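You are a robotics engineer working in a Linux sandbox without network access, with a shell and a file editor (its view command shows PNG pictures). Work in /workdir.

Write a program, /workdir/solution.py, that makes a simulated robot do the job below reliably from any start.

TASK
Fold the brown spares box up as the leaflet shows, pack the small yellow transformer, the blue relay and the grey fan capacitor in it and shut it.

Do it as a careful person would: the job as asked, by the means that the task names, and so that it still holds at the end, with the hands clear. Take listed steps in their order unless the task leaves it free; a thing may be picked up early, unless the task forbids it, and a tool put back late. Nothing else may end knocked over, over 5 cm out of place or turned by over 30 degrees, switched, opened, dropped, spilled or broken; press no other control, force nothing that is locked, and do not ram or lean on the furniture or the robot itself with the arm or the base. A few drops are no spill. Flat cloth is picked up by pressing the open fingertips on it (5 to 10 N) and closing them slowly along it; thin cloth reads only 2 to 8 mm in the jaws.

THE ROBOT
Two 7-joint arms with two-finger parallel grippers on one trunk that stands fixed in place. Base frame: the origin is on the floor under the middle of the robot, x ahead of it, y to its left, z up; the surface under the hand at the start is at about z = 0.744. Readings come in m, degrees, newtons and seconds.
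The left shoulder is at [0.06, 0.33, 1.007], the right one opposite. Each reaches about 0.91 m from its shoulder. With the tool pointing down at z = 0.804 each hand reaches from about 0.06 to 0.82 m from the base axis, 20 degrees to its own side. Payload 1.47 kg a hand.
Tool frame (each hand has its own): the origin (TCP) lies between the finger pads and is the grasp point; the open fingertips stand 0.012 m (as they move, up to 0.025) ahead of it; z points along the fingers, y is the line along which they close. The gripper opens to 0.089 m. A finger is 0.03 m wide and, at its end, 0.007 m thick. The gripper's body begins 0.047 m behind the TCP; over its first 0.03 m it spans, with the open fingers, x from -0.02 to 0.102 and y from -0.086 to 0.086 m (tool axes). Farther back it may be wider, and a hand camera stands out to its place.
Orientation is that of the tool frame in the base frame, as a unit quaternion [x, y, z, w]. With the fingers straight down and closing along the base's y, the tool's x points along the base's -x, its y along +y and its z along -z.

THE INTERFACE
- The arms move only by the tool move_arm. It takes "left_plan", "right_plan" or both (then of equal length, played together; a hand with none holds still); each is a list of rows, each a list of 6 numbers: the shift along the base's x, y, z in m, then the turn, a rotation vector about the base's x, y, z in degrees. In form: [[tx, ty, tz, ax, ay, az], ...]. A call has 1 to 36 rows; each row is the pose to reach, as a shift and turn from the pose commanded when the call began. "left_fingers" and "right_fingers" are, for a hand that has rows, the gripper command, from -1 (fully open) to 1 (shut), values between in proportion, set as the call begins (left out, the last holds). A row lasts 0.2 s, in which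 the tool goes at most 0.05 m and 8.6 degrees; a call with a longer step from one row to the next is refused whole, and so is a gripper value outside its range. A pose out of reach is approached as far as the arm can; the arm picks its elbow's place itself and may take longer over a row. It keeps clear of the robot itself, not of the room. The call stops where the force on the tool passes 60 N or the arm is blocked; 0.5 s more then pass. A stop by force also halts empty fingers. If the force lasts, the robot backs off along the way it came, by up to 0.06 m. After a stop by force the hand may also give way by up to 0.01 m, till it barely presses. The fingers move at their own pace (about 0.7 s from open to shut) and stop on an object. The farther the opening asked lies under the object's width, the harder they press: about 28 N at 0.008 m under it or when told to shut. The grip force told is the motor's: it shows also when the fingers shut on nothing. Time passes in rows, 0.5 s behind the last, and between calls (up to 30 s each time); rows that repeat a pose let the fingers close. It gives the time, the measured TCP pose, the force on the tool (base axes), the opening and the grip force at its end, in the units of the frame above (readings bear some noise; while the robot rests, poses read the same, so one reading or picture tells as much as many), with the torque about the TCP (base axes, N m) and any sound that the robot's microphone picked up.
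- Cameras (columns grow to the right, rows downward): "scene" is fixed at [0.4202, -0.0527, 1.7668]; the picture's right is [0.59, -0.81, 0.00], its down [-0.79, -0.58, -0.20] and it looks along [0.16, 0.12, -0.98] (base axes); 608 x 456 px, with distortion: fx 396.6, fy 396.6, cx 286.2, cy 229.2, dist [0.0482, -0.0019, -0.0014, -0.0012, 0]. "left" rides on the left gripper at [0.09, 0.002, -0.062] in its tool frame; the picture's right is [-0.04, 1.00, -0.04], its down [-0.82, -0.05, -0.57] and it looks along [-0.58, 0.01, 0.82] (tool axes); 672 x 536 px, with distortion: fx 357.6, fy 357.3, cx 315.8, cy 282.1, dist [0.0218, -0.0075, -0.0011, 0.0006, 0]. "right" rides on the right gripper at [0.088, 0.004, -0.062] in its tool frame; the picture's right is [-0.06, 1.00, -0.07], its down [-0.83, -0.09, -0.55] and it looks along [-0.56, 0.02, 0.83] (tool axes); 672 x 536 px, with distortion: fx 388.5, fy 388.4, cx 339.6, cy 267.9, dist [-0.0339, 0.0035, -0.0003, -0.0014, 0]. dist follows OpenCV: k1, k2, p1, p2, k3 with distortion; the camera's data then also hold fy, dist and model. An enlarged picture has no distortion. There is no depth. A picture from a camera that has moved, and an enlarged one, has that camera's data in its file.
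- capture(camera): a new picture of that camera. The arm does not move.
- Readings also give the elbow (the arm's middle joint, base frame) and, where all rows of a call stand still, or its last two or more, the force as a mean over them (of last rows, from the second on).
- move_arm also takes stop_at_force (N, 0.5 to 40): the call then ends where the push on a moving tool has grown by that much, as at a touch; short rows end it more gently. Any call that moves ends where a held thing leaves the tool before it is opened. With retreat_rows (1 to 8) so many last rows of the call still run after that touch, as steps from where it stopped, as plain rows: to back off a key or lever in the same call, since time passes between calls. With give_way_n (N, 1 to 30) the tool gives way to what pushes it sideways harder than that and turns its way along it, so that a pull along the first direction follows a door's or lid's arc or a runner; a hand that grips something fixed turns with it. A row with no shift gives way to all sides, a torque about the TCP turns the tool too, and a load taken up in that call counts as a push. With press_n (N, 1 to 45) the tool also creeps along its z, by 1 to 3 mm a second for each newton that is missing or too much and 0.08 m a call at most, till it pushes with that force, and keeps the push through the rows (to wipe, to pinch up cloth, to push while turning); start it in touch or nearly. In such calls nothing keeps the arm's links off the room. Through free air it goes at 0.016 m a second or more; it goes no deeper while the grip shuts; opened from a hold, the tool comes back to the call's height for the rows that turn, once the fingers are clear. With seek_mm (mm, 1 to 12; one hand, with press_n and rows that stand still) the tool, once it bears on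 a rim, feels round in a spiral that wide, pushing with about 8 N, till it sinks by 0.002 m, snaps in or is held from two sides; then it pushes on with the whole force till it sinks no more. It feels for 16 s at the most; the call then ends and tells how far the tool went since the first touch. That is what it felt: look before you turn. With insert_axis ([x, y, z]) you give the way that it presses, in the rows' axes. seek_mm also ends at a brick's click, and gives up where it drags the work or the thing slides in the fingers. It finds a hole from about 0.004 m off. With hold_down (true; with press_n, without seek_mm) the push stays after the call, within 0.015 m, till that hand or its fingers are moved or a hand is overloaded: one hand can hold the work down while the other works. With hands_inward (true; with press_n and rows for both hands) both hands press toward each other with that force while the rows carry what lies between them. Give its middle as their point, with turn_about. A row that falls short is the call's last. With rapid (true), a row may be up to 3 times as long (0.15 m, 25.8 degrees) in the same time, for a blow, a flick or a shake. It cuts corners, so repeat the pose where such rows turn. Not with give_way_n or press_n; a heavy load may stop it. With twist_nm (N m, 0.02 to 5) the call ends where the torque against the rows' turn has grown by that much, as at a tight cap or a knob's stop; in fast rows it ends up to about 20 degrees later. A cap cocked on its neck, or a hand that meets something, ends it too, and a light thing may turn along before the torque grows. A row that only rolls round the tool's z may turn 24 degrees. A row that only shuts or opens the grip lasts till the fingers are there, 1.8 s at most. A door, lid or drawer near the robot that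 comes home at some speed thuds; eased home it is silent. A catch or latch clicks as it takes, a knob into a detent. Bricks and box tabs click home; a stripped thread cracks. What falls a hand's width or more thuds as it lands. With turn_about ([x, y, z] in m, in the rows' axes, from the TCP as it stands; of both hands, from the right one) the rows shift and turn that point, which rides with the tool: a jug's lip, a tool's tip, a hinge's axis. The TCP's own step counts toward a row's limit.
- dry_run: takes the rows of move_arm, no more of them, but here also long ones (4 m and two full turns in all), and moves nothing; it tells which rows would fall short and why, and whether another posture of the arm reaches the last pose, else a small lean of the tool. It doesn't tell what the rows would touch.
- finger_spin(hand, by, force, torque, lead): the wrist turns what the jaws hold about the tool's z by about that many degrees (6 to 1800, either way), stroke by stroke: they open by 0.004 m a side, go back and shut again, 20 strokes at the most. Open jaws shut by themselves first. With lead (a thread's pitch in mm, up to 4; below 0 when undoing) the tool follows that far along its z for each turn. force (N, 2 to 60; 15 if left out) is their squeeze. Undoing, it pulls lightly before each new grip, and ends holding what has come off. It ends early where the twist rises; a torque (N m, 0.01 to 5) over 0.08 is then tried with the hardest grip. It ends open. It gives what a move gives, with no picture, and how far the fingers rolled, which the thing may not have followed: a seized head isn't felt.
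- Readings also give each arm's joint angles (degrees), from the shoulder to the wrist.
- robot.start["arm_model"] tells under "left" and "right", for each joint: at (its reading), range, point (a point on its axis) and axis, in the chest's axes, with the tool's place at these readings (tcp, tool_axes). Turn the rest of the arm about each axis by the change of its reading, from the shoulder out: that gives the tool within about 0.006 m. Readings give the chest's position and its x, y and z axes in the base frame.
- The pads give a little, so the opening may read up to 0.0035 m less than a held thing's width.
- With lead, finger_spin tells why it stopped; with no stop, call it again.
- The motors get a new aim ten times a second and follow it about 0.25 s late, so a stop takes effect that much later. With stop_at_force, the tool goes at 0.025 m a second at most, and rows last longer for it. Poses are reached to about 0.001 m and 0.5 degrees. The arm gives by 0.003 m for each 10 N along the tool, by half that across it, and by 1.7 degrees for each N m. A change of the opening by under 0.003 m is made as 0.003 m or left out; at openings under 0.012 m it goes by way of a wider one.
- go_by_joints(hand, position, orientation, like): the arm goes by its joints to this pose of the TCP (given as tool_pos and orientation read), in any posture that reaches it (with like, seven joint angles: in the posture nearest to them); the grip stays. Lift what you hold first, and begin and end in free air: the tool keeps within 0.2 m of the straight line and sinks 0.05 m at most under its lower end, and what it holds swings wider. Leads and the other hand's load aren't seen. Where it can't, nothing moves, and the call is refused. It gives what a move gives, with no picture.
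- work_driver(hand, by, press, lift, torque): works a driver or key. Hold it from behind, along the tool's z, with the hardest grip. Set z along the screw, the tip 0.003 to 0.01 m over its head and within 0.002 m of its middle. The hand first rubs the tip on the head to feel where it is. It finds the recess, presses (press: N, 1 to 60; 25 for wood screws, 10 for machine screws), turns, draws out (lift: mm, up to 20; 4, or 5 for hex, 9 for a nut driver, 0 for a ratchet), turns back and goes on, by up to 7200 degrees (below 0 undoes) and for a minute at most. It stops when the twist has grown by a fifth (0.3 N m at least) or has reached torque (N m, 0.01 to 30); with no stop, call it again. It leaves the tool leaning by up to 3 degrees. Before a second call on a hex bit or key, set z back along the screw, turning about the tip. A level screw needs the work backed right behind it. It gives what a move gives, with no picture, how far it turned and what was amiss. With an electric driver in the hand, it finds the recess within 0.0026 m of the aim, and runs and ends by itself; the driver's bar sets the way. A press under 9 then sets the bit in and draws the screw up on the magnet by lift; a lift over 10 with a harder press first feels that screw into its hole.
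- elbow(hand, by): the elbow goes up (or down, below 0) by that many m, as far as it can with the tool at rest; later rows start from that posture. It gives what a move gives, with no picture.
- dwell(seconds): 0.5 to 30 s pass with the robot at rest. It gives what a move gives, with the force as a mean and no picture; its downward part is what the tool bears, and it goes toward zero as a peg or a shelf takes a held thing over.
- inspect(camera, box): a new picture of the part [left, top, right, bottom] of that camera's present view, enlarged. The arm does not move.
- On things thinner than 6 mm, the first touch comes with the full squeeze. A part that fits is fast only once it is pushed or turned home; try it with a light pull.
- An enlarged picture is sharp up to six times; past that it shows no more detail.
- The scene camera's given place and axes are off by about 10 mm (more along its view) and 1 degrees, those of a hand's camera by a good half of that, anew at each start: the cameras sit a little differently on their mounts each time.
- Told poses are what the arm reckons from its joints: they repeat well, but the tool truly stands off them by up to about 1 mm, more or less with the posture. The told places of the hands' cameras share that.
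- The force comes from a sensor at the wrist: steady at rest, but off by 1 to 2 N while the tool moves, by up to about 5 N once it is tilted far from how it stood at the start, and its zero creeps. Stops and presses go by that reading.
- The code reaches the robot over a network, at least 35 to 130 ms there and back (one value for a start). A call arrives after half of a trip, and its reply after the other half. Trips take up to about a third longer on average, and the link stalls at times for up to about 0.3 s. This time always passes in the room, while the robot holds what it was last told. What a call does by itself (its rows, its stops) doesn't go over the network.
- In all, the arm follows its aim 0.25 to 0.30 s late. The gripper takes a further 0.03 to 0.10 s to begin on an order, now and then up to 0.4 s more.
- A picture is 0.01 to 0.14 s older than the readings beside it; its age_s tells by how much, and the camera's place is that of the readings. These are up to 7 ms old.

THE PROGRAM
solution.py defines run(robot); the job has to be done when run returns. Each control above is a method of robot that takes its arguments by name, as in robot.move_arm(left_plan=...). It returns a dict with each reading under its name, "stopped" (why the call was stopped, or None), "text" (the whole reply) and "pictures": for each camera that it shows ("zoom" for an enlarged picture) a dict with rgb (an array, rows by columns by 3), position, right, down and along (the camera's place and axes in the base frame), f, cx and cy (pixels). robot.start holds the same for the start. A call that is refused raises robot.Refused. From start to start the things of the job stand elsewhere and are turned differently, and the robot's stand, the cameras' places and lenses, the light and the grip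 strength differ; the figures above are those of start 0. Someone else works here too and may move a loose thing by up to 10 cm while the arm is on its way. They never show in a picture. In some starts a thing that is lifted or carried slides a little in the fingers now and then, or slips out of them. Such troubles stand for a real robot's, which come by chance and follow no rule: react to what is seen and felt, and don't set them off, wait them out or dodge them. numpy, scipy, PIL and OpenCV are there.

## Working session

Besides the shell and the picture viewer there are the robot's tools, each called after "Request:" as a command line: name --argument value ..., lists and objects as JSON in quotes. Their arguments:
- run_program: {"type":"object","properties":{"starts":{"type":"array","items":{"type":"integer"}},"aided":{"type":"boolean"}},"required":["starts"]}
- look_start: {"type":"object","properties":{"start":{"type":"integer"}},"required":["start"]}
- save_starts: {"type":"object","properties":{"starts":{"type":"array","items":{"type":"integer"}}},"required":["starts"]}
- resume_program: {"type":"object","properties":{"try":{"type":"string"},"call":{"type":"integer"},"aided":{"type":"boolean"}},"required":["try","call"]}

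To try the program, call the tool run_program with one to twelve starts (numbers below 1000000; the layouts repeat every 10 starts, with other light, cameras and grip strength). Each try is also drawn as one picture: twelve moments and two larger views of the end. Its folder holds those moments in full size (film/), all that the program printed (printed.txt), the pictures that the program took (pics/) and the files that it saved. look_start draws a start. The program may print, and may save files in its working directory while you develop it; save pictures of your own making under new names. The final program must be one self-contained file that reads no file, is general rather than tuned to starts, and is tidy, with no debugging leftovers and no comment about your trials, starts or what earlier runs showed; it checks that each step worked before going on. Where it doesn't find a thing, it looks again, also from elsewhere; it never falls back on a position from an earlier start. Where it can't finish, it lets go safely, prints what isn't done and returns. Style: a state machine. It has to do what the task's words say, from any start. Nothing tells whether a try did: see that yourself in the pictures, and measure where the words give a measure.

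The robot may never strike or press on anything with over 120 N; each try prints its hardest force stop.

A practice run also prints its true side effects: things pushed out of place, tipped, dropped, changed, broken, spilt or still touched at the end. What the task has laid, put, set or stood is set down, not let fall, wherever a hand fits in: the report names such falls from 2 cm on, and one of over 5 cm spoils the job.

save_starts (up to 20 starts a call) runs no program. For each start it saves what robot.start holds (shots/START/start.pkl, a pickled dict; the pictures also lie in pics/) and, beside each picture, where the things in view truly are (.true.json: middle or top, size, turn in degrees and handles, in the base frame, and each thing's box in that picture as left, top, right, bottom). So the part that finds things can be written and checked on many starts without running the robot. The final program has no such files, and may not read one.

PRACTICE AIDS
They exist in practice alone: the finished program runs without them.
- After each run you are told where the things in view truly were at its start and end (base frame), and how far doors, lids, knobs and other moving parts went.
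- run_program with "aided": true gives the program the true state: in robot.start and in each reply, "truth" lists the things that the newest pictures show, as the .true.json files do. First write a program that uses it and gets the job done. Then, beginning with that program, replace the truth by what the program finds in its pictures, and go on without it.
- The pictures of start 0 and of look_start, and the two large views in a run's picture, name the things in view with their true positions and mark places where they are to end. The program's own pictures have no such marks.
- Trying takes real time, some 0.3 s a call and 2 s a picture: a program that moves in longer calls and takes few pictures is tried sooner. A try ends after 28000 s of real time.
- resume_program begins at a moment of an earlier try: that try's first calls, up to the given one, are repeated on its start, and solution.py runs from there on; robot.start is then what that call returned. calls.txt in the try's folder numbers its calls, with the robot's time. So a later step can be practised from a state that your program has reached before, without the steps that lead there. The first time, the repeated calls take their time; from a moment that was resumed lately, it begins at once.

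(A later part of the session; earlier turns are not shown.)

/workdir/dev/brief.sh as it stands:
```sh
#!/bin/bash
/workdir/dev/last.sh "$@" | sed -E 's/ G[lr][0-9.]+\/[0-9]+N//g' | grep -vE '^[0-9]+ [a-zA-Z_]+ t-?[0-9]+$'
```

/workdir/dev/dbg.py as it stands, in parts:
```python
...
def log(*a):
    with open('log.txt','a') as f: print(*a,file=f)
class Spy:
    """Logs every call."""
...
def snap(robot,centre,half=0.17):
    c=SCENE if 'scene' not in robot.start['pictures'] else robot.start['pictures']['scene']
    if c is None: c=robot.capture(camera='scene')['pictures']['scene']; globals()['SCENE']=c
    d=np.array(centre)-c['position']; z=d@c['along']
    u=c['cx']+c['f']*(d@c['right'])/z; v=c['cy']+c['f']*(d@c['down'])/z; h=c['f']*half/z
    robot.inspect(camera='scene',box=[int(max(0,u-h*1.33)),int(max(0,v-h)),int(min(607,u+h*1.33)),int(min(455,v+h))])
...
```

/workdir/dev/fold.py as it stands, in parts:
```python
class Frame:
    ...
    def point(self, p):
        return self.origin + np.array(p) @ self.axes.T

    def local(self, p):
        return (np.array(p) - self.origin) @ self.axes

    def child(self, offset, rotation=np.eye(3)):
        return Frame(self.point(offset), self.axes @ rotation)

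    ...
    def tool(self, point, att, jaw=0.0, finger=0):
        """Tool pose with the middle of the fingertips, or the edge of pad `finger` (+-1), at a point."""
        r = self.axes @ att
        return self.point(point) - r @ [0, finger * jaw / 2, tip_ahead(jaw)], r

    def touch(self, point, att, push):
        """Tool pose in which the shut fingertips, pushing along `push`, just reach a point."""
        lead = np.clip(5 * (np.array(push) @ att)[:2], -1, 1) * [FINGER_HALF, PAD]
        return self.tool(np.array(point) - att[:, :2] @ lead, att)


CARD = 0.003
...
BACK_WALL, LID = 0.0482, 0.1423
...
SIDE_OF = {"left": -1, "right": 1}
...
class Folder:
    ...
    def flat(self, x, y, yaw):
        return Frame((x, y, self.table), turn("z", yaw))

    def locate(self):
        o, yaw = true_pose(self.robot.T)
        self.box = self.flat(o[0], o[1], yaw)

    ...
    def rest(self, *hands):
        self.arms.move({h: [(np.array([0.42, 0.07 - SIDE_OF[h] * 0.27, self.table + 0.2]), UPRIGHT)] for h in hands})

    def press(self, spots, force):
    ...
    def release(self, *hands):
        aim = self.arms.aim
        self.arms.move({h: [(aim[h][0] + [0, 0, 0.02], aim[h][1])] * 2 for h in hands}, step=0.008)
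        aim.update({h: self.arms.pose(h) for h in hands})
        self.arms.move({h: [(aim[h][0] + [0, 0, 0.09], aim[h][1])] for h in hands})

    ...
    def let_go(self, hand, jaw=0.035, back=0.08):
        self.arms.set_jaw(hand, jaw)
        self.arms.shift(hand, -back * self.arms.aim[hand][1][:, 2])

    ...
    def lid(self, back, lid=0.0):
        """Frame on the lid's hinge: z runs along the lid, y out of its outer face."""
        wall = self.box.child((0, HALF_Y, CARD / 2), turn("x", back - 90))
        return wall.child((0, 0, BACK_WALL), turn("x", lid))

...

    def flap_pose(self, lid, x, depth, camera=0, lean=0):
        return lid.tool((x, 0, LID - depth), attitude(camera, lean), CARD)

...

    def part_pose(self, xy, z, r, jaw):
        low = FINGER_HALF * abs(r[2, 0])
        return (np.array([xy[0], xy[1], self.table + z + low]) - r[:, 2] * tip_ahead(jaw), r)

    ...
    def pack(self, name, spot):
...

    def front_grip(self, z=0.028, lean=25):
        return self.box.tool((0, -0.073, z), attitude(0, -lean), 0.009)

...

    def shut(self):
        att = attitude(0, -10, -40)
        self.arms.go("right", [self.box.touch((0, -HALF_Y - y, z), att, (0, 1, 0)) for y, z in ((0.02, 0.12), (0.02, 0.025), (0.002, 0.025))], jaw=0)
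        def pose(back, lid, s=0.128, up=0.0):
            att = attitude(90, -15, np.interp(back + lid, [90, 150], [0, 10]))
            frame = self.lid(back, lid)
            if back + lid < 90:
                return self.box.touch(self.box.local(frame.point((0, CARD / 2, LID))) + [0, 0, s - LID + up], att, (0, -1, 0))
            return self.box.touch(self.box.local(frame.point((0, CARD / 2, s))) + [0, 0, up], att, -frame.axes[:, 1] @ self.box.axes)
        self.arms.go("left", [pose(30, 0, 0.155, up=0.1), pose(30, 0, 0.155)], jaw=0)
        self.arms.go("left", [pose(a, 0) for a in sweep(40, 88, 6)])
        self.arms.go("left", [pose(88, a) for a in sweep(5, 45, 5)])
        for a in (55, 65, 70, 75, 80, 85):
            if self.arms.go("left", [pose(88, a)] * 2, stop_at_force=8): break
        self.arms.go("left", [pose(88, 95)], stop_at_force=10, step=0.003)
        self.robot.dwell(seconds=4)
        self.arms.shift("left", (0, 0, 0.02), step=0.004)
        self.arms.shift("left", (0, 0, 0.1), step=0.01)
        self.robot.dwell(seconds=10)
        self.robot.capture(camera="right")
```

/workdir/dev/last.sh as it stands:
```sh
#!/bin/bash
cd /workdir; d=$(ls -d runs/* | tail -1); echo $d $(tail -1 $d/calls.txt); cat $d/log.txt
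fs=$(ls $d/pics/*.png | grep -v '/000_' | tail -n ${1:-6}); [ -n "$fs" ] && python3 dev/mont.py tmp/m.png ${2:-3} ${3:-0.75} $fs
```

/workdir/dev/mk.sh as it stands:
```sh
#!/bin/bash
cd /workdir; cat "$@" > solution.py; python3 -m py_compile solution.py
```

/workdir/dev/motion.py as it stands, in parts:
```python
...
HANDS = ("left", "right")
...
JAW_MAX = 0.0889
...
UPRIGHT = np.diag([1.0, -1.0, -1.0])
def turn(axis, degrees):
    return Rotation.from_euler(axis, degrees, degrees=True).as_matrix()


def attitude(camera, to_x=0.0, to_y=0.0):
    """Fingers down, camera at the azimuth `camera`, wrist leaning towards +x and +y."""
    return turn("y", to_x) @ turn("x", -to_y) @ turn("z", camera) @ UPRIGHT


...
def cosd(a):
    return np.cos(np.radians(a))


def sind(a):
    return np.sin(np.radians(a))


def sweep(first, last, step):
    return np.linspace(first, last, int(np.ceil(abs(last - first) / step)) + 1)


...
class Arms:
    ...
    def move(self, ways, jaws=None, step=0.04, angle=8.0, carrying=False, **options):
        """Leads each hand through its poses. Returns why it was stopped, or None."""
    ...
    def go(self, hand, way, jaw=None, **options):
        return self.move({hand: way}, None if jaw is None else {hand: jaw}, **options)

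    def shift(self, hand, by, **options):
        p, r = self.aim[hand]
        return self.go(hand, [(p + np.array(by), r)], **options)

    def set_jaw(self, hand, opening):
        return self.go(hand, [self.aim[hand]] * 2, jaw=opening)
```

Request:
resume_program --try "runs/029_start0" --call 215 --aided true

```text
start 0: the program ran to its end; ended at 669 s after 83 calls; force stops 0; side effects: none; picture: runs/032_start0/film.png
truly, at the start (base frame, m): brown spares box middle [0.628, 0.159, 0.745], turned 2.0 degrees; small yellow transformer middle [0.524, -0.102, 0.754], turned -86.0 degrees; brown spares box inside top [0.628, 0.161, 0.747], turned 2.0 degrees; blue relay middle [0.61, -0.086, 0.755], turned 155.0 degrees; grey fan capacitor middle [0.753, -0.02, 0.753], turned 65.0 degrees; brown spares box left side middle [0.517, 0.155, 0.745], turned to 0.0 degrees (shut 90.0, open 0.0); brown spares box left back ear middle [0.514, 0.255, 0.745], turned to 0.0 degrees (shut 90.0, open 0.0); brown spares box left front ear middle [0.521, 0.053, 0.745], turned to -0.0 degrees (shut 90.0, open 0.0); brown spares box left lid wing middle [0.521, 0.354, 0.745], turned to 0.0 degrees (shut 90.0, open 0.0); brown spares box back wall middle [0.624, 0.26, 0.745], turned to -0.0 degrees (shut 90.0, open 0.0); brown spares box inner wall middle [0.633, 0.004, 0.745], turned to 0.0 degrees (shut 90.0, open 0.0); brown spares box front wall middle [0.631, 0.058, 0.745], turned to -0.0 degrees (shut 90.0, open 0.0); brown spares box lid middle [0.621, 0.355, 0.745], turned to 0.0 degrees (shut 90.0, open 0.0); brown spares box wall top middle [0.632, 0.031, 0.745], turned to -0.0 degrees (shut 90.0, open 0.0); brown spares box lid flap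 middle [0.618, 0.446, 0.745], turned to 0.0 degrees (shut 90.0, open 0.0); brown spares box right side middle [0.738, 0.163, 0.745], turned to 0.0 degrees (shut 90.0, open 0.0)
truly, at the end (base frame, m): brown spares box middle [0.572, 0.061, 0.745], turned -11.0 degrees; small yellow transformer middle [0.543, 0.094, 0.757], turned -11.0 degrees; brown spares box inside top [0.572, 0.063, 0.747], turned -11.0 degrees; blue relay middle [0.531, 0.04, 0.758], turned 169.0 degrees; grey fan capacitor middle [0.609, 0.071, 0.756], turned 79.0 degrees; brown spares box left lid wing middle [0.514, 0.17, 0.856], turned to 103.2 degrees (shut 90.0, open 0.0); brown spares box lid flap middle [0.591, 0.156, 0.924], turned to 92.1 degrees (shut 90.0, open 0.0); brown spares box lid middle [0.594, 0.172, 0.852], turned to 39.9 degrees (shut 90.0, open 0.0); brown spares box wall top middle [0.557, -0.011, 0.794], turned to 84.1 degrees (shut 90.0, open 0.0); brown spares box left back ear middle [0.528, 0.144, 0.769], turned to 92.9 degrees (shut 90.0, open 0.0); brown spares box front wall middle [0.556, -0.014, 0.769], turned to 89.4 degrees (shut 90.0, open 0.0); brown spares box inner wall middle [0.558, -0.007, 0.77], turned to 95.0 degrees (shut 90.0, open 0.0); brown spares box back wall middle [0.59, 0.153, 0.763], turned to 47.1 degrees (shut 90.0, open 0.0); brown spares box right front ear middle [0.613, -0.022, 0.769], turned to 89.6 degrees (shut 90.0, open 0.0); brown spares box left side middle [0.487, 0.078, 0.769], turned to 90.2 degrees (shut 90.0, open 0.0); brown spares box right lid wing middle [0.667, 0.139, 0.856], turned to 103.4 degrees (shut 90.0, open 0.0)
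truly, parts that move: brown spares box left side turns from 90 (shut) to 0 (open) degrees: 0 at the start, 0 to 90.3 on the way, 90.2 at the end; brown spares box left back ear turns from 90 (shut) to 0 (open) degrees: 0 at the start, 0 to 93 on the way, 92.9 at the end; brown spares box left front ear turns from 90 (shut) to 0 (open) degrees: -0 at the start, -0 to -0 on the way, -0 at the end; brown spares box left lid wing turns from 90 (shut) to 0 (open) degrees: 0 at the start, 0 to 172 on the way, 103.2 at the end; brown spares box back wall turns from 90 (shut) to 0 (open) degrees: -0 at the start, -0 to 90.6 on the way, 47.1 at the end; brown spares box inner wall turns from 90 (shut) to 0 (open) degrees: 0 at the start, 0 to 96.2 on the way, 95 at the end; brown spares box front wall turns from 90 (shut) to 0 (open) degrees: -0 at the start, -0 to 90.5 on the way, 89.4 at the end; brown spares box lid turns from 90 (shut) to 0 (open) degrees: 0 at the start, -0.9 to 72.9 on the way, 39.9 at the end
```

```bash
cd /workdir && dev/brief.sh 3 3 0.9
```

```text
runs/032_start0 298 668.9 s inspect
1 moveL t500 LS90 RS90 RFE90 RBE92 WT84 IW95 BW82 LID8 FL93 LW130 RW172 box(546,69,746)y-90t0 Fl(-0.8,4.0,0.1) Fr(0.5,-3.8,0.4)
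2 moveL t502 LW141 box(548,72,746)y-93t0 Fl(-1.2,3.2,0.7) Fr(1.3,-3.4,0.0)
3 moveL t503 LW150 box(548,71,746)y-92t0 STOP row 1 (left hand): the held thing left the tool; the commanded pose i
4 moveL t504 LW151 box(548,70,746)y-92t0 Fl(-1.0,2.0,0.1) Fr(0.8,-1.9,0.8)
5 moveL t506 LW172 box(545,68,746)y-90t0 Fl(0.7,1.9,0.7) Fr(-1.0,-1.8,0.5)
6 moveR t508 RW104 box(545,66,746)y-89t1
7 moveR t509 FW89
10 moveR t518 FW90 IW96 BW83 LID6 box(546,66,746)y-89t0
11 moveL t520 BW69 LID4 LW103 box(546,65,745)y-90t0
12 moveL t521 BW39 LID0
14 moveR t532 box(569,68,745)y-10t0
15 moveL t537 FL107 RW103
16 moveL t538 FL106
17 moveL t539 LID-1 FL108 box(569,64,745)y-10t0 Fl(1.9,6.2,4.9) Fr(-1.0,-4.8,1.1)
18 moveL t540 box(569,63,745)y-10t0 Fl(1.7,5.9,4.9) Fr(-1.2,-5.1,1.3)
19 dwel t544 Fl(1.7,5.6,4.6) Fr(-1.2,-5.3,1.3)
20 moveL t546 BW37 FL93 box(569,68,745)y-10t0
23 moveR t550 FW89 IW95 box(569,67,745)y-10t0
25 capt t-1 LBE93
grey fan capacitor [0.534, -0.241, 0.753]
33 moveR t562 Fr(0.3,0.3,1.6)
blue relay [0.535, -0.32, 0.755]
blue relay [0.482, -0.283, 0.755]
small yellow transformer [0.534, -0.4, 0.754]
58 moveR t593 Fr(0.1,0.4,-1.8)
59 moveR t594 Fr(-0.2,0.2,-2.3)
66 moveL t612 BW84 LID5 box(568,66,745)y-10t0
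67 moveL t614 BW91 LID40 box(569,64,745)y-11t0 Fl(0.4,1.4,0.5)
68 moveL t616 LID51 Fl(0.0,1.2,1.2)
69 moveL t618 LID61
70 moveL t619 LID66 FL92
71 moveL t620 LID72
72 moveL t622 LID73 box(571,62,745)y-11t0 Fl(1.0,0.8,1.7) STOP row 2 (left hand): the force on the tool changed by as much as was as
73 moveL t623 box(572,61,745)y-11t0 Fl(0.8,0.2,2.0) NEAR5:pad1/knuckle-1 STOP row 4 (left hand): the force on the tool changed by as much as was as
74 dwel t628 BW90 Fl(1.0,-0.0,2.6)
75 moveL t630 LID66
76 moveL t632 BW47 LID40
```

View /workdir/tmp/m.png

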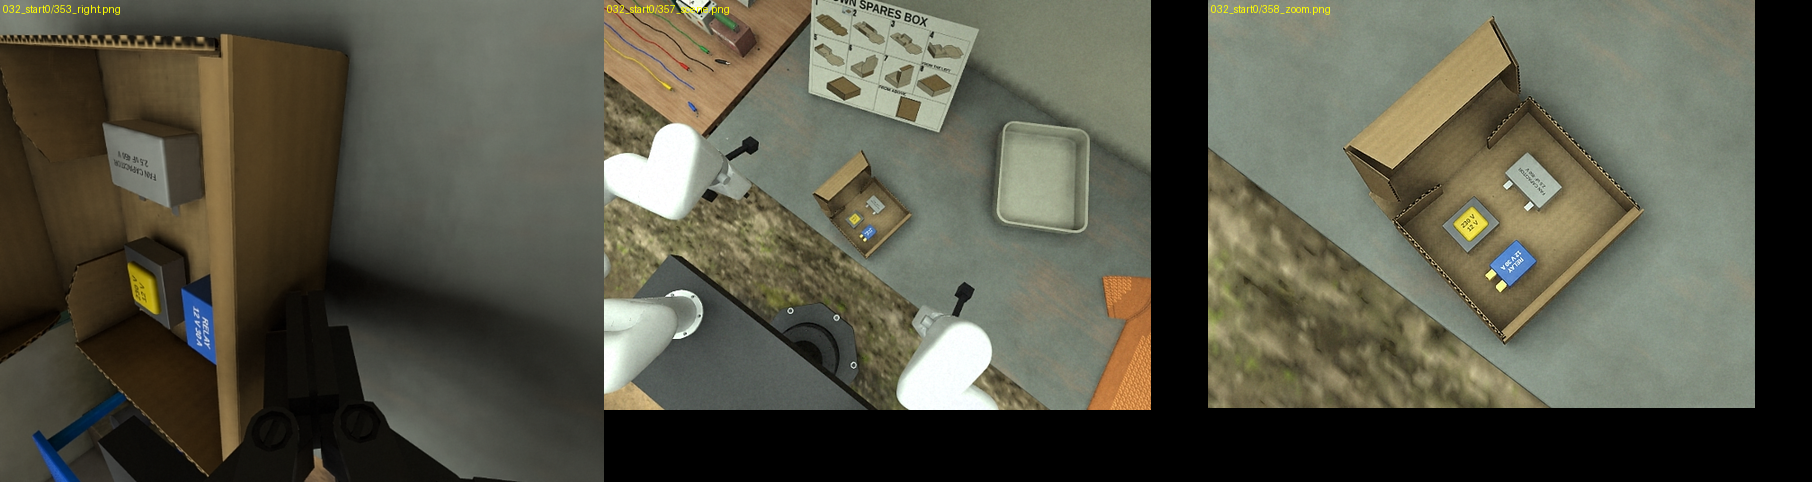

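```bash
cd /workdir && cat > dev/e5.py <<'E'
def run(robot):
    robot=Spy(robot); self=f=Folder(robot); a=f.arms
    try:
        def pose(back, lid, s=0.128, up=0.0):
            att = attitude(90, -15, np.interp(lid, [50, 68], [10, 20]))
            frame = self.lid(back, lid)
            return self.box.touch(self.box.local(frame.point((0, CARD / 2, s))) + [0, 0, up], att, -frame.axes[:, 1] @ self.box.axes)
        att = attitude(0, -10, -65)
        tip=lambda y,z: self.box.touch((0, y, z), att, (0, 1, 0))
        a.go('left',[pose(90,l) for l in sweep(54,67,4)])
        a.go('right',[tip(-0.095,0.04),tip(-0.09,0.075),tip(-0.07,0.075)])
        a.go('right',[tip(-0.058,0.075)],step=0.004); robot.capture(camera='right')
        a.move({'left':[pose(90,72)],'right':[tip(-0.060,0.068)]},step=0.004)
        a.move({'left':[pose(90,77)],'right':[tip(-0.063,0.068)]},step=0.004); robot.capture(camera='right')
        a.go('right',[tip(-0.09,0.07),tip(-0.13,0.07)])
        a.go('left',[pose(90,85)],stop_at_force=10)
        a.go('left',[pose(90,95)],stop_at_force=12); robot.capture(camera='right')
        self.robot.dwell(seconds=4)
        self.arms.shift("left", (0, 0, 0.02), step=0.004)
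        self.arms.shift("left", (0, 0, 0.1), step=0.01)
        self.robot.dwell(seconds=10)
        self.robot.capture(camera="right")
        f.rest(*HANDS); robot.dwell(seconds=20)
    except Trouble as e: log('TROUBLE',e)
    snap(robot,f.box.origin,0.2)
E
dev/mk.sh dev/motion.py dev/dbg.py dev/fold.py dev/e5.py
```

```text
(no output)
```

Request:
resume_program --try "runs/032_start0" --call 283 --aided true

```text
start 0: the program ran to its end; ended at 673 s after 20 calls; force stops 0; side effects: none; picture: runs/033_start0/film.png
truly, at the start (base frame, m): brown spares box middle [0.628, 0.159, 0.745], turned 2.0 degrees; small yellow transformer middle [0.524, -0.102, 0.754], turned -86.0 degrees; brown spares box inside top [0.628, 0.161, 0.747], turned 2.0 degrees; blue relay middle [0.61, -0.086, 0.755], turned 155.0 degrees; grey fan capacitor middle [0.753, -0.02, 0.753], turned 65.0 degrees; brown spares box left side middle [0.517, 0.155, 0.745], turned to 0.0 degrees (shut 90.0, open 0.0); brown spares box left back ear middle [0.514, 0.255, 0.745], turned to 0.0 degrees (shut 90.0, open 0.0); brown spares box left front ear middle [0.521, 0.053, 0.745], turned to -0.0 degrees (shut 90.0, open 0.0); brown spares box left lid wing middle [0.521, 0.354, 0.745], turned to 0.0 degrees (shut 90.0, open 0.0); brown spares box back wall middle [0.624, 0.26, 0.745], turned to -0.0 degrees (shut 90.0, open 0.0); brown spares box inner wall middle [0.633, 0.004, 0.745], turned to 0.0 degrees (shut 90.0, open 0.0); brown spares box front wall middle [0.631, 0.058, 0.745], turned to -0.0 degrees (shut 90.0, open 0.0); brown spares box lid middle [0.621, 0.355, 0.745], turned to 0.0 degrees (shut 90.0, open 0.0); brown spares box wall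 top middle [0.632, 0.031, 0.745], turned to -0.0 degrees (shut 90.0, open 0.0); brown spares box lid flap middle [0.618, 0.446, 0.745], turned to 0.0 degrees (shut 90.0, open 0.0); brown spares box right side middle [0.738, 0.163, 0.745], turned to 0.0 degrees (shut 90.0, open 0.0)
truly, at the end (base frame, m): brown spares box middle [0.569, 0.065, 0.745], turned -11.0 degrees; small yellow transformer middle [0.541, 0.097, 0.757], turned -11.0 degrees; brown spares box inside top [0.57, 0.066, 0.747], turned -11.0 degrees; blue relay middle [0.529, 0.044, 0.758], turned 169.0 degrees; grey fan capacitor middle [0.606, 0.075, 0.756], turned 79.0 degrees; brown spares box left lid wing middle [0.51, 0.17, 0.849], turned to 103.2 degrees (shut 90.0, open 0.0); brown spares box lid flap middle [0.586, 0.149, 0.916], turned to 93.0 degrees (shut 90.0, open 0.0); brown spares box lid middle [0.59, 0.172, 0.847], turned to 53.6 degrees (shut 90.0, open 0.0); brown spares box wall top middle [0.555, -0.008, 0.794], turned to 84.2 degrees (shut 90.0, open 0.0); brown spares box left back ear middle [0.525, 0.148, 0.769], turned to 89.0 degrees (shut 90.0, open 0.0); brown spares box front wall middle [0.555, -0.011, 0.769], turned to 89.4 degrees (shut 90.0, open 0.0); brown spares box inner wall middle [0.556, -0.004, 0.77], turned to 94.9 degrees (shut 90.0, open 0.0); brown spares box back wall middle [0.587, 0.158, 0.761], turned to 39.4 degrees (shut 90.0, open 0.0); brown spares box left side middle [0.484, 0.081, 0.769], turned to 90.2 degrees (shut 90.0, open 0.0); brown spares box right lid wing middle [0.663, 0.14, 0.849], turned to 103.4 degrees (shut 90.0, open 0.0); brown spares box right back ear middle [0.642, 0.126, 0.769], turned to 89.0 degrees (shut 90.0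, open 0.0)
truly, parts that move: brown spares box left side turns from 90 (shut) to 0 (open) degrees: 0 at the start, 0 to 90.2 on the way, 90.2 at the end; brown spares box left back ear turns from 90 (shut) to 0 (open) degrees: 0 at the start, 0 to 93.1 on the way, 89 at the end; brown spares box left front ear turns from 90 (shut) to 0 (open) degrees: -0 at the start, -0 to -0 on the way, -0 at the end; brown spares box left lid wing turns from 90 (shut) to 0 (open) degrees: 0 at the start, 0 to 172 on the way, 103.2 at the end; brown spares box back wall turns from 90 (shut) to 0 (open) degrees: -0 at the start, -0 to 90.6 on the way, 39.4 at the end; brown spares box inner wall turns from 90 (shut) to 0 (open) degrees: 0 at the start, 0 to 96.2 on the way, 94.9 at the end; brown spares box front wall turns from 90 (shut) to 0 (open) degrees: -0 at the start, -0 to 90.5 on the way, 89.4 at the end; brown spares box lid turns from 90 (shut) to 0 (open) degrees: 0 at the start, -0.9 to 92.1 on the way, 53.6 at the end
```

```bash
cd /workdir && dev/brief.sh 6 3 0.8
```

```text
runs/033_start0 303 672.5 s inspect
1 moveL t618 LS90 RS90 RBE92 FW89 WT84 IW95 BW91 LID66 FL92 LW103 RW103 box(569,64,745)y-11t0
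2 moveR t619 LID67 box(569,65,745)y-11t0
3 moveR t621 BW90 LID66 FL108 Fl(-0.2,1.1,1.3)
4 capt t-1 RFE90
5 moveLR t622 BW91 LID71 FL107 Fl(0.9,1.2,1.3)
6 moveLR t624 LID76 FL103 Fl(0.3,1.3,1.4)
8 moveR t625 BW90 LID77 FL97
9 moveL t627 LID84 FL95
10 moveL t628 BW91 LID92 FL92 Fl(-1.4,1.2,7.6)
11 capt t-1 LBE93
12 dwel t633 Fl(-1.2,1.1,7.8)
13 moveL t635 BW88 LID88
14 moveL t637 LBE89 RBE89 LID56
17 moveLR t652 BW39 LID54 FL93
```

View /workdir/tmp/m.png

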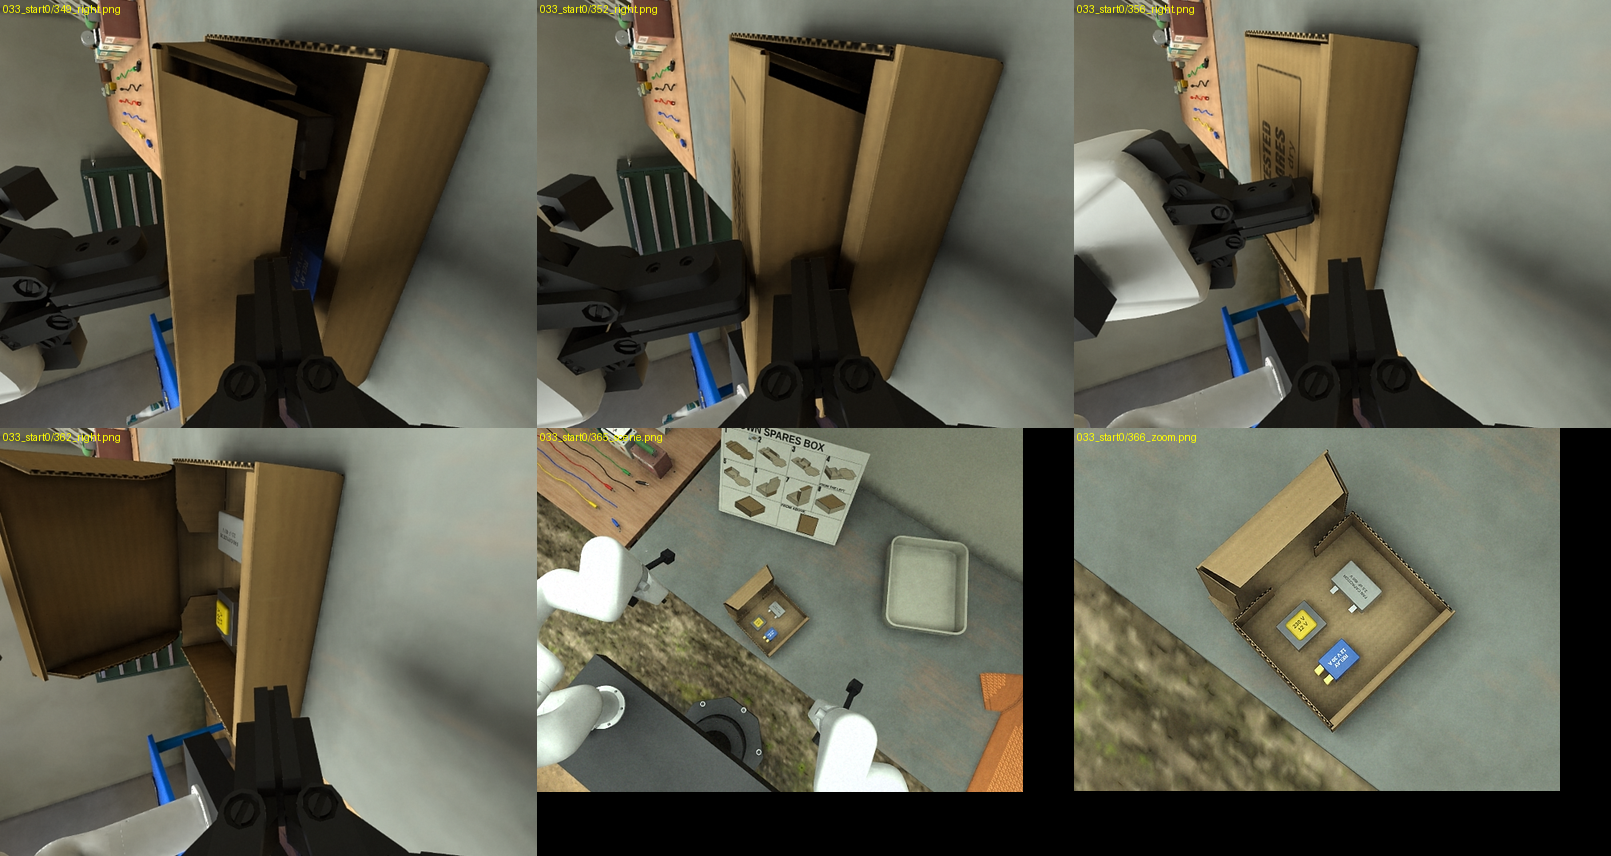

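```bash
cd /workdir
python3 - <<'E'
s=open('/workdir/dev/fold.py').read()
a=s.index('    def flap_pose('); b=s.index('    def part_pose('); c=s.index('    def front_grip(')
new='''    def lid_grip(self, back, lid=0.0, depth=0.02):
        return self.lid(back, lid).tool((-0.02, 0, LID - depth), UPRIGHT, CARD)

    def take_lid(self):
        self.arms.go("left", [self.lid_grip(42, 0, -0.06), self.lid_grip(42)], jaw=0.08)
        self.arms.set_jaw("left", 0)
        self.release("right")
        self.rest("right")
        self.arms.go("left", [self.lid_grip(a) for a in sweep(42, 82, 5)] + [self.lid_grip(82, 8)])

    def carry(self, goal):
        way = []
        for place in np.linspace(np.r_[self.box.origin[:2], self.box.yaw], goal, 16):
            self.box = self.flat(*place)
            way.append(self.lid_grip(82, 8))
        self.arms.go("left", way, step=0.02, angle=6)

    def fold_wing(self, s, place, swing, gap=0.014):
        self.carry(place)
        hinge = self.lid(82, 8).child((s * 0.082, 0, 0.082), turn("y", s * 90))
        att = attitude(90 + 90 * s)
        held, grip = self.arms.aim["left"], hinge.tool((0, 0, 0.01), att, CARD)
        self.arms.go("right", [hinge.tool((0, 0, 0.06), att, CARD), grip], jaw=0.04)
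        self.arms.set_jaw("right", 0)
        about = lambda pose, a: (hinge.origin + turn("z", a) @ (pose[0] - hinge.origin), turn("z", a) @ pose[1])
        def bend(shares):
            self.arms.move({"left": [about(held, s * swing * t) for t in shares],
                            "right": [about(grip, s * (swing - 95) * t) for t in shares]})
        bend(sweep(0, 1, 0.07))
        self.robot.dwell(seconds=3)
        bend(sweep(1, 0.55, 0.07))
        self.let_go("right", back=0.05)
        def pad(a, r=0.03):
            return hinge.tool((0, CARD / 2 * cosd(a) - r * sind(a), CARD / 2 * sind(a) + r * cosd(a)), att, 0.04, finger=-s)
        away = hinge.tool((0, 0, 0.065), att, CARD)
        self.arms.move({"left": [about(held, s * swing * t) for t in sweep(0.55, 0, 0.1)],
                        "right": [about(away, s * (swing - 95) * t) for t in sweep(0.55, 0, 0.1)]}, jaws={"right": 0.04})
        self.arms.go("right", [pad(25, 0.05)] + [pad(a) for a in sweep(35, 135, 8)] + [pad(140, 0.033)])
        self.arms.set_jaw("right", 0.022)
        self.arms.go("right", [hinge.tool((0, CARD / 2 - gap / 2, -0.04), att, gap)])
        self.arms.set_jaw("right", gap)
        self.robot.dwell(seconds=4)
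        self.let_go("right", JAW_MAX, 0.09)
        self.robot.capture(camera="right")
        self.rest("right")

    def fold_flap(self, place, bend=98):
        self.carry(place)
        self.arms.go("left", [self.lid_grip(a) for a in sweep(82, 42, 5)])
        self.arms.set_jaw("left", 0.014)
        hinge = self.lid(42).child((-0.02, 0, LID))
        pose = lambda a: hinge.child((0, 0, 0), turn("x", a)).tool((0, 0, 0.01), UPRIGHT, CARD)
        self.arms.go("left", [pose(0)], step=0.01)
        self.arms.set_jaw("left", 0)
        self.arms.go("left", [pose(a) for a in sweep(0, bend, 6)])
        self.robot.dwell(seconds=4)
        self.arms.go("left", [pose(a) for a in sweep(bend, 55, 6)])
        self.let_go("left", 0.05)
        self.rest("left")

'''
shut='''    def shut(self):
        guide = attitude(0, -10, -65)
        front = lambda y, z: self.box.touch((0, y, z), guide, (0, 1, 0))
        self.arms.go("right", [front(-0.1, 0.13), front(-0.1, 0.045), front(-0.079, 0.045)], jaw=0)
        def push(angle, up=0.0):
            lid = self.lid(min(angle, 90), max(angle - 90, 0))
            att = attitude(0, -10, np.interp(angle, [35, 90, 150], [65, 55, 20]))
            spot = lid.point((0, CARD / 2, np.interp(angle, [45, 110], [0.125, 0.06])))
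            return self.box.touch(self.box.local(spot), att, -lid.axes[:, 1] @ self.box.axes)
        def tuck(lid, angle, r):
            flap = self.lid(90, lid).child((0, 0, LID), turn("x", angle))
            return self.box.touch(self.box.local(flap.point((0, CARD / 2, r))), guide, -flap.axes[:, 1] @ self.box.axes)
        p, r = push(28)
        self.arms.go("left", [(p + self.box.axes @ [0, 0.03, z], r) for z in (0.1, 0)] + [push(28)], jaw=0)
        self.arms.go("left", [push(a) for a in sweep(28, 90, 5)])
        self.arms.go("left", [push(a) for a in sweep(90, 140, 5)])
        self.arms.go("right", [front(-0.12, 0.05), front(-0.12, 0.11)])
        self.arms.go("left", [push(a) for a in sweep(140, 156, 4)])
        self.robot.capture(camera="right")
        self.arms.go("right", [tuck(66, a, np.interp(a, [55, 100], [0.034, 0.028])) for a in sweep(35, 75, 6)])
        self.arms.go("right", [tuck(66, a, np.interp(a, [55, 100], [0.034, 0.028])) for a in sweep(75, 103, 6)])
        self.robot.capture(camera="right")
        self.arms.move({"left": [push(166)], "right": [front(-0.063, 0.068)]}, step=0.003)
        self.robot.capture(camera="right")
        self.arms.move({"left": [push(170)], "right": [front(-0.08, 0.07)]}, step=0.004)
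        self.arms.go("right", [front(-0.12, 0.07)])
        self.arms.go("left", [push(186)], stop_at_force=14)
        self.robot.dwell(seconds=6)
        self.arms.shift("left", (0, 0, 0.02), step=0.003)
        self.arms.shift("left", (0, 0, 0.1), step=0.01)
        self.robot.dwell(seconds=10)
        self.robot.capture(camera="right")
'''
s=s[:a]+new+s[b:c]+shut
s=s.replace('''        self.arms.move({h: [(np.array([0.42, 0.07 - SIDE_OF[h] * 0.27, self.table + 0.2]), UPRIGHT)] for h in hands})
''','''        self.arms.move({h: [(np.array([0.5, 0.08 - SIDE_OF[h] * 0.32, self.table + 0.2]), UPRIGHT)] for h in hands})
        for h in hands:
            if abs(self.arms.reading[h + "_joint angles"][2]) > 15:
                p, r = self.arms.aim[h]
                self.arms.reading = self.robot.go_by_joints(hand=h, position=p.tolist(), orientation=Rotation.from_matrix(r).as_quat().tolist(), like=[0, 5, 0, 120, 0, 65, 0])
''')
open('/workdir/dev/fold.py','w').write(s)
E
cat > dev/e5.py <<'E'
def run(robot):
    robot=Spy(robot); f=Folder(robot); a=f.arms
    try:
        f.rest('right')
        f.box=f.flat(f.edge+0.09,0.07,-90)
        f.fold_wing(1,(f.edge+0.09,0.07,-90),30)
        f.fold_wing(-1,(f.edge+0.135,0.1,60),60)
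        f.fold_flap((f.edge+0.11,0.09,0))
        robot.capture(camera='scene'); f.locate()
        for name,spot in (('grey fan capacitor',(0.035,0.02)),('blue relay',(-0.035,-0.025)),('small yellow transformer',(-0.035,0.03))):
            f.pack(name,spot)
        robot.capture(camera='scene'); f.locate()
        f.shut()
        a.shift('right',(0,-0.03,0.1)); f.rest(*HANDS); robot.dwell(seconds=20)
    except Trouble as e: log('TROUBLE',e)
    snap(robot,f.box.origin,0.2)
E
dev/mk.sh dev/motion.py dev/dbg.py dev/fold.py dev/e5.py
```

```text
(no output)
```

Request:
resume_program --try "runs/028_start0" --call 182 --aided true

```text
start 0: the program ran to its end; ended at 676 s after 117 calls; force stops 0; side effects: none; picture: runs/034_start0/film.png
truly, at the start (base frame, m): brown spares box middle [0.628, 0.159, 0.745], turned 2.0 degrees; small yellow transformer middle [0.524, -0.102, 0.754], turned -86.0 degrees; brown spares box inside top [0.628, 0.161, 0.747], turned 2.0 degrees; blue relay middle [0.61, -0.086, 0.755], turned 155.0 degrees; grey fan capacitor middle [0.753, -0.02, 0.753], turned 65.0 degrees; brown spares box left side middle [0.517, 0.155, 0.745], turned to 0.0 degrees (shut 90.0, open 0.0); brown spares box left back ear middle [0.514, 0.255, 0.745], turned to 0.0 degrees (shut 90.0, open 0.0); brown spares box left front ear middle [0.521, 0.053, 0.745], turned to -0.0 degrees (shut 90.0, open 0.0); brown spares box left lid wing middle [0.521, 0.354, 0.745], turned to 0.0 degrees (shut 90.0, open 0.0); brown spares box back wall middle [0.624, 0.26, 0.745], turned to -0.0 degrees (shut 90.0, open 0.0); brown spares box inner wall middle [0.633, 0.004, 0.745], turned to 0.0 degrees (shut 90.0, open 0.0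); brown spares box front wall middle [0.631, 0.058, 0.745], turned to -0.0 degrees (shut 90.0, open 0.0); brown spares box lid middle [0.621, 0.355, 0.745], turned to 0.0 degrees (shut 90.0, open 0.0); brown spares box wall top middle [0.632, 0.031, 0.745], turned to -0.0 degrees (shut 90.0, open 0.0); brown spares box lid flap middle [0.618, 0.446, 0.745], turned to 0.0 degrees (shut 90.0, open 0.0); brown spares box right side middle [0.738, 0.163, 0.745], turned to 0.0 degrees (shut 90.0, open 0.0)
truly, at the end (base frame, m): brown spares box middle [0.564, 0.099, 0.745], turned -3.0 degrees; small yellow transformer middle [0.53, 0.13, 0.757], turned -3.0 degrees; brown spares box inside top [0.564, 0.101, 0.747], turned -3.0 degrees; blue relay middle [0.527, 0.076, 0.758], turned 177.0 degrees; grey fan capacitor middle [0.6, 0.117, 0.756], turned 87.0 degrees; brown spares box lid middle [0.569, 0.188, 0.852], turned to 52.3 degrees (shut 90.0, open 0.0); brown spares box left lid wing middle [0.487, 0.174, 0.851], turned to 94.7 degrees (shut 90.0, open 0.0); brown spares box lid flap middle [0.567, 0.155, 0.934], turned to 37.6 degrees (shut 90.0, open 0.0); brown spares box left back ear middle [0.508, 0.176, 0.769], turned to 89.1 degrees (shut 90.0, open 0.0); brown spares box back wall middle [0.569, 0.19, 0.764], turned to 51.8 degrees (shut 90.0, open 0.0); brown spares box right lid wing middle [0.648, 0.165, 0.851], turned to 95.2 degrees (shut 90.0, open 0.0); brown spares box wall top middle [0.559, 0.025, 0.794], turned to 84.2 degrees (shut 90.0, open 0.0); brown spares box right back ear middle [0.627, 0.169, 0.769], turned to 89.1 degrees (shut 90.0, open 0.0); brown spares box front wall middle [0.559, 0.022, 0.769], turned to 89.4 degrees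 (shut 90.0, open 0.0); brown spares box inner wall middle [0.56, 0.029, 0.77], turned to 94.9 degrees (shut 90.0, open 0.0); brown spares box left side middle [0.477, 0.104, 0.769], turned to 90.2 degrees (shut 90.0, open 0.0)
truly, parts that move: brown spares box left side turns from 90 (shut) to 0 (open) degrees: 0 at the start, 0 to 90.3 on the way, 90.2 at the end; brown spares box left back ear turns from 90 (shut) to 0 (open) degrees: 0 at the start, 0 to 93.2 on the way, 89.1 at the end; brown spares box left front ear turns from 90 (shut) to 0 (open) degrees: -0 at the start, -0 to -0 on the way, -0 at the end; brown spares box left lid wing turns from 90 (shut) to 0 (open) degrees: 0 at the start, 0 to 162.5 on the way, 94.7 at the end; brown spares box back wall turns from 90 (shut) to 0 (open) degrees: -0 at the start, -0 to 90.6 on the way, 51.8 at the end; brown spares box inner wall turns from 90 (shut) to 0 (open) degrees: 0 at the start, 0 to 94.9 on the way, 94.9 at the end; brown spares box front wall turns from 90 (shut) to 0 (open) degrees: -0 at the start, -0 to 90.4 on the way, 89.4 at the end; brown spares box lid turns from 90 (shut) to 0 (open) degrees: 0 at the start, 0 to 87.1 on the way, 52.3 at the end
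```

```bash
cd /workdir && dev/brief.sh 6 3 0.8
```

```text
runs/034_start0 299 676.3 s inspect
1 moveR t424 LS90 RS90 LBE93 RBE92 WT84 IW95 BW82 LID8 LW2 box(546,69,745)y-90t0
2 go_b t426 box(546,70,745)y-90t0
3 moveL t430 box(544,69,746)y-90t0 Fl(0.7,1.2,3.2)
4 moveR t434 Fl(0.5,0.9,3.1)
5 moveR t435 Fl(0.7,0.9,3.3)
6 moveLR t441 FW89 BW80 LID10 FL-1 RW94 box(514,17,745)y-61t0 Fl(-1.0,1.2,2.2) Fr(1.6,-1.1,2.8) ELBOWr0.89
7 dwel t444 LID11 FL0 box(514,16,745)y-60t0 Fl(-0.7,1.1,2.7) Fr(0.9,-0.7,2.6) ELBOWr0.89
8 moveLR t447 BW79 LID12 RW53 box(522,40,745)y-74t0 Fl(-0.5,1.7,2.1) Fr(0.8,-1.0,3.2) ELBOWr0.93
9 moveR t448 LID10 box(522,40,745)y-73t0 Fl(0.1,0.5,2.7) ELBOWr0.93
10 moveR t449 LW1 Fl(0.4,0.3,3.2) ELBOWr0.93
11 moveLR t451 BW78 LID11 FL1 box(539,68,745)y-90t0 Fl(-0.4,0.7,2.9) ELBOWr0.91
12 moveR t455 BW79 RW134 box(541,72,745)y-90t0 Fl(0.5,4.4,2.6) Fr(-0.6,-3.9,0.2) ELBOWr0.93
13 moveR t457 RW145 box(543,70,746)y-89t0 Fl(2.3,3.2,1.9) Fr(-2.2,-2.3,0.3) ELBOWr0.93
14 moveR t458 BW80 LID10 FL0 RW152 box(544,70,745)y-89t0 Fl(2.2,2.2,1.5) Fr(-1.9,-1.3,-0.3) ELBOWr0.93
15 moveR t459 RW162 box(543,68,745)y-90t0 Fl(1.2,1.5,1.9) ELBOWr0.93
16 dwel t463 BW81 LID9 RW163 Fl(1.3,1.1,2.2) ELBOWr0.93
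17 moveR t465 RW95 box(542,68,745)y-90t0 Fl(0.7,0.9,2.3) ELBOWr0.93
18 moveR t466 BW80 Fl(0.1,1.2,2.0) ELBOWr0.94
20 moveR t470 LID10 Fl(0.5,0.0,2.4)
21 go_b t473 Fl(0.2,1.0,2.5)
22 moveL t480 BW81 LID9 box(590,100,745)y60t0 Fl(0.0,1.8,4.0)
23 moveR t484 LID8 box(590,99,745)y60t0 Fl(-0.4,0.7,3.3) JOINTSr[  42   21  -11  145  152   79 -170]
24 moveR t486 LW0 box(591,99,745)y60t0 Fl(-0.2,0.8,3.5) JOINTSr[  42   21  -10  145  152   79 -170]
25 moveLR t490 RBE91 BW82 LW94 box(560,-14,745)y0t0 Fl(0.6,0.6,2.9)
26 dwel t493 Fl(1.2,0.6,2.9)
27 moveLR t496 BW80 LID10 LW52 box(588,32,745)y27t0 Fl(-0.2,0.0,2.2) JOINTSr[  36   28  -16  135  123   85 -160]
28 moveR t497 LID9 box(589,32,745)y27t0 Fl(-0.4,0.4,2.7) JOINTSr[  36   28  -16  134  123   85 -160]
29 moveR t498 box(589,31,745)y27t0 Fl(0.0,0.9,3.7) JOINTSr[  32   25  -19  139  117   89 -162]
30 moveLR t500 box(592,98,745)y60t0 Fl(1.0,0.2,1.9) JOINTSr[  37   16  -12  154  146   84 -172]
31 moveR t504 LID10 FL1 LW130 box(593,101,745)y60t0 Fl(1.8,4.0,2.6) Fr(-1.3,-3.6,-0.2) JOINTSr[  43   24   -9  139  154   76 -169]
32 moveR t506 BW79 LID11 LW140 box(590,100,745)y60t0 Fl(-0.8,4.1,3.8) Fr(1.9,-3.0,-1.1) JOINTSr[  43   24   -9  139  154   76 -169]
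33 moveR t507 BW80 LID10 FL0 LW150 box(590,101,745)y60t0 Fl(-0.7,3.6,3.6) Fr(1.5,-2.5,-0.1) JOINTSr[  44   26   -9  136  154   74 -168]
34 moveR t508 LW162 box(590,99,745)y60t0 Fl(-0.0,1.2,2.8) JOINTSr[  44   26   -9  136  155   74 -169]
35 dwel t513 BW81 LID9 Fl(0.4,0.2,2.4)
36 moveR t514 LW95 Fl(0.0,0.6,2.7) JOINTSr[  44   26   -9  136  155   74 -169]
37 moveR t516 box(591,99,745)y60t0 Fl(-0.1,1.3,2.7) JOINTSr[  40   18  -13  152  148   82 -171]
39 moveR t519 box(590,100,745)y60t0 Fl(0.0,0.6,3.2)
40 moveL t524 box(565,88,745)y0t0
41 moveL t526 BW42 LID0 box(566,88,745)y0t0
42 moveL t527 box(566,89,745)y0t0
45 moveL t535 BW39 LID3 FL98 box(566,88,745)y0t0
47 moveL t543 BW41 LID0 FL56 box(564,88,745)y0t0
grey fan capacitor [0.534, -0.241, 0.753]
63 capt t-1 RFE90
blue relay [0.535, -0.32, 0.755]
blue relay [0.482, -0.283, 0.755]
small yellow transformer [0.534, -0.4, 0.754]
85 moveR t589 Fr(0.0,0.4,-2.1)
86 moveR t590 Fr(-0.2,0.3,-1.5)
93 moveL t608 BW86 LID5 box(564,87,745)y0t0
94 moveL t611 RBE92 FW90 BW91 LID47 box(566,85,745)y-1t0 Fl(-0.1,2.4,1.5) Fr(0.5,-2.1,0.1)
95 moveR t612 FW89 box(565,84,745)y-1t0 Fl(0.7,0.8,1.5)
96 moveL t614 LID61 box(567,79,745)y-1t0 Fl(1.2,0.9,2.2)
98 moveR t616 BW90 LID67 FL74 box(564,88,745)y-2t0 Fr(1.0,-1.0,0.7)
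99 moveR t618 BW89 LID73 FL72 box(562,100,745)y-3t0
101 moveLR t620 BW90 LID78 FL69 Fl(0.9,1.0,1.4)
103 moveLR t622 BW91 LID81 FL56
105 moveL t625 LID87 FL25 box(564,99,745)y-3t0 Fl(-3.0,2.1,12.5)
106 dwel t632 FL18 Fl(-2.2,1.9,12.2)
107 moveL t634 BW90 LID78 FL35
108 moveL t636 LBE89 RBE89 BW68 LID58 FL36
109 dwel t647 FL37
111 moveR t649 LID59
112 moveLR t652 BW52 LID52 FL38
```

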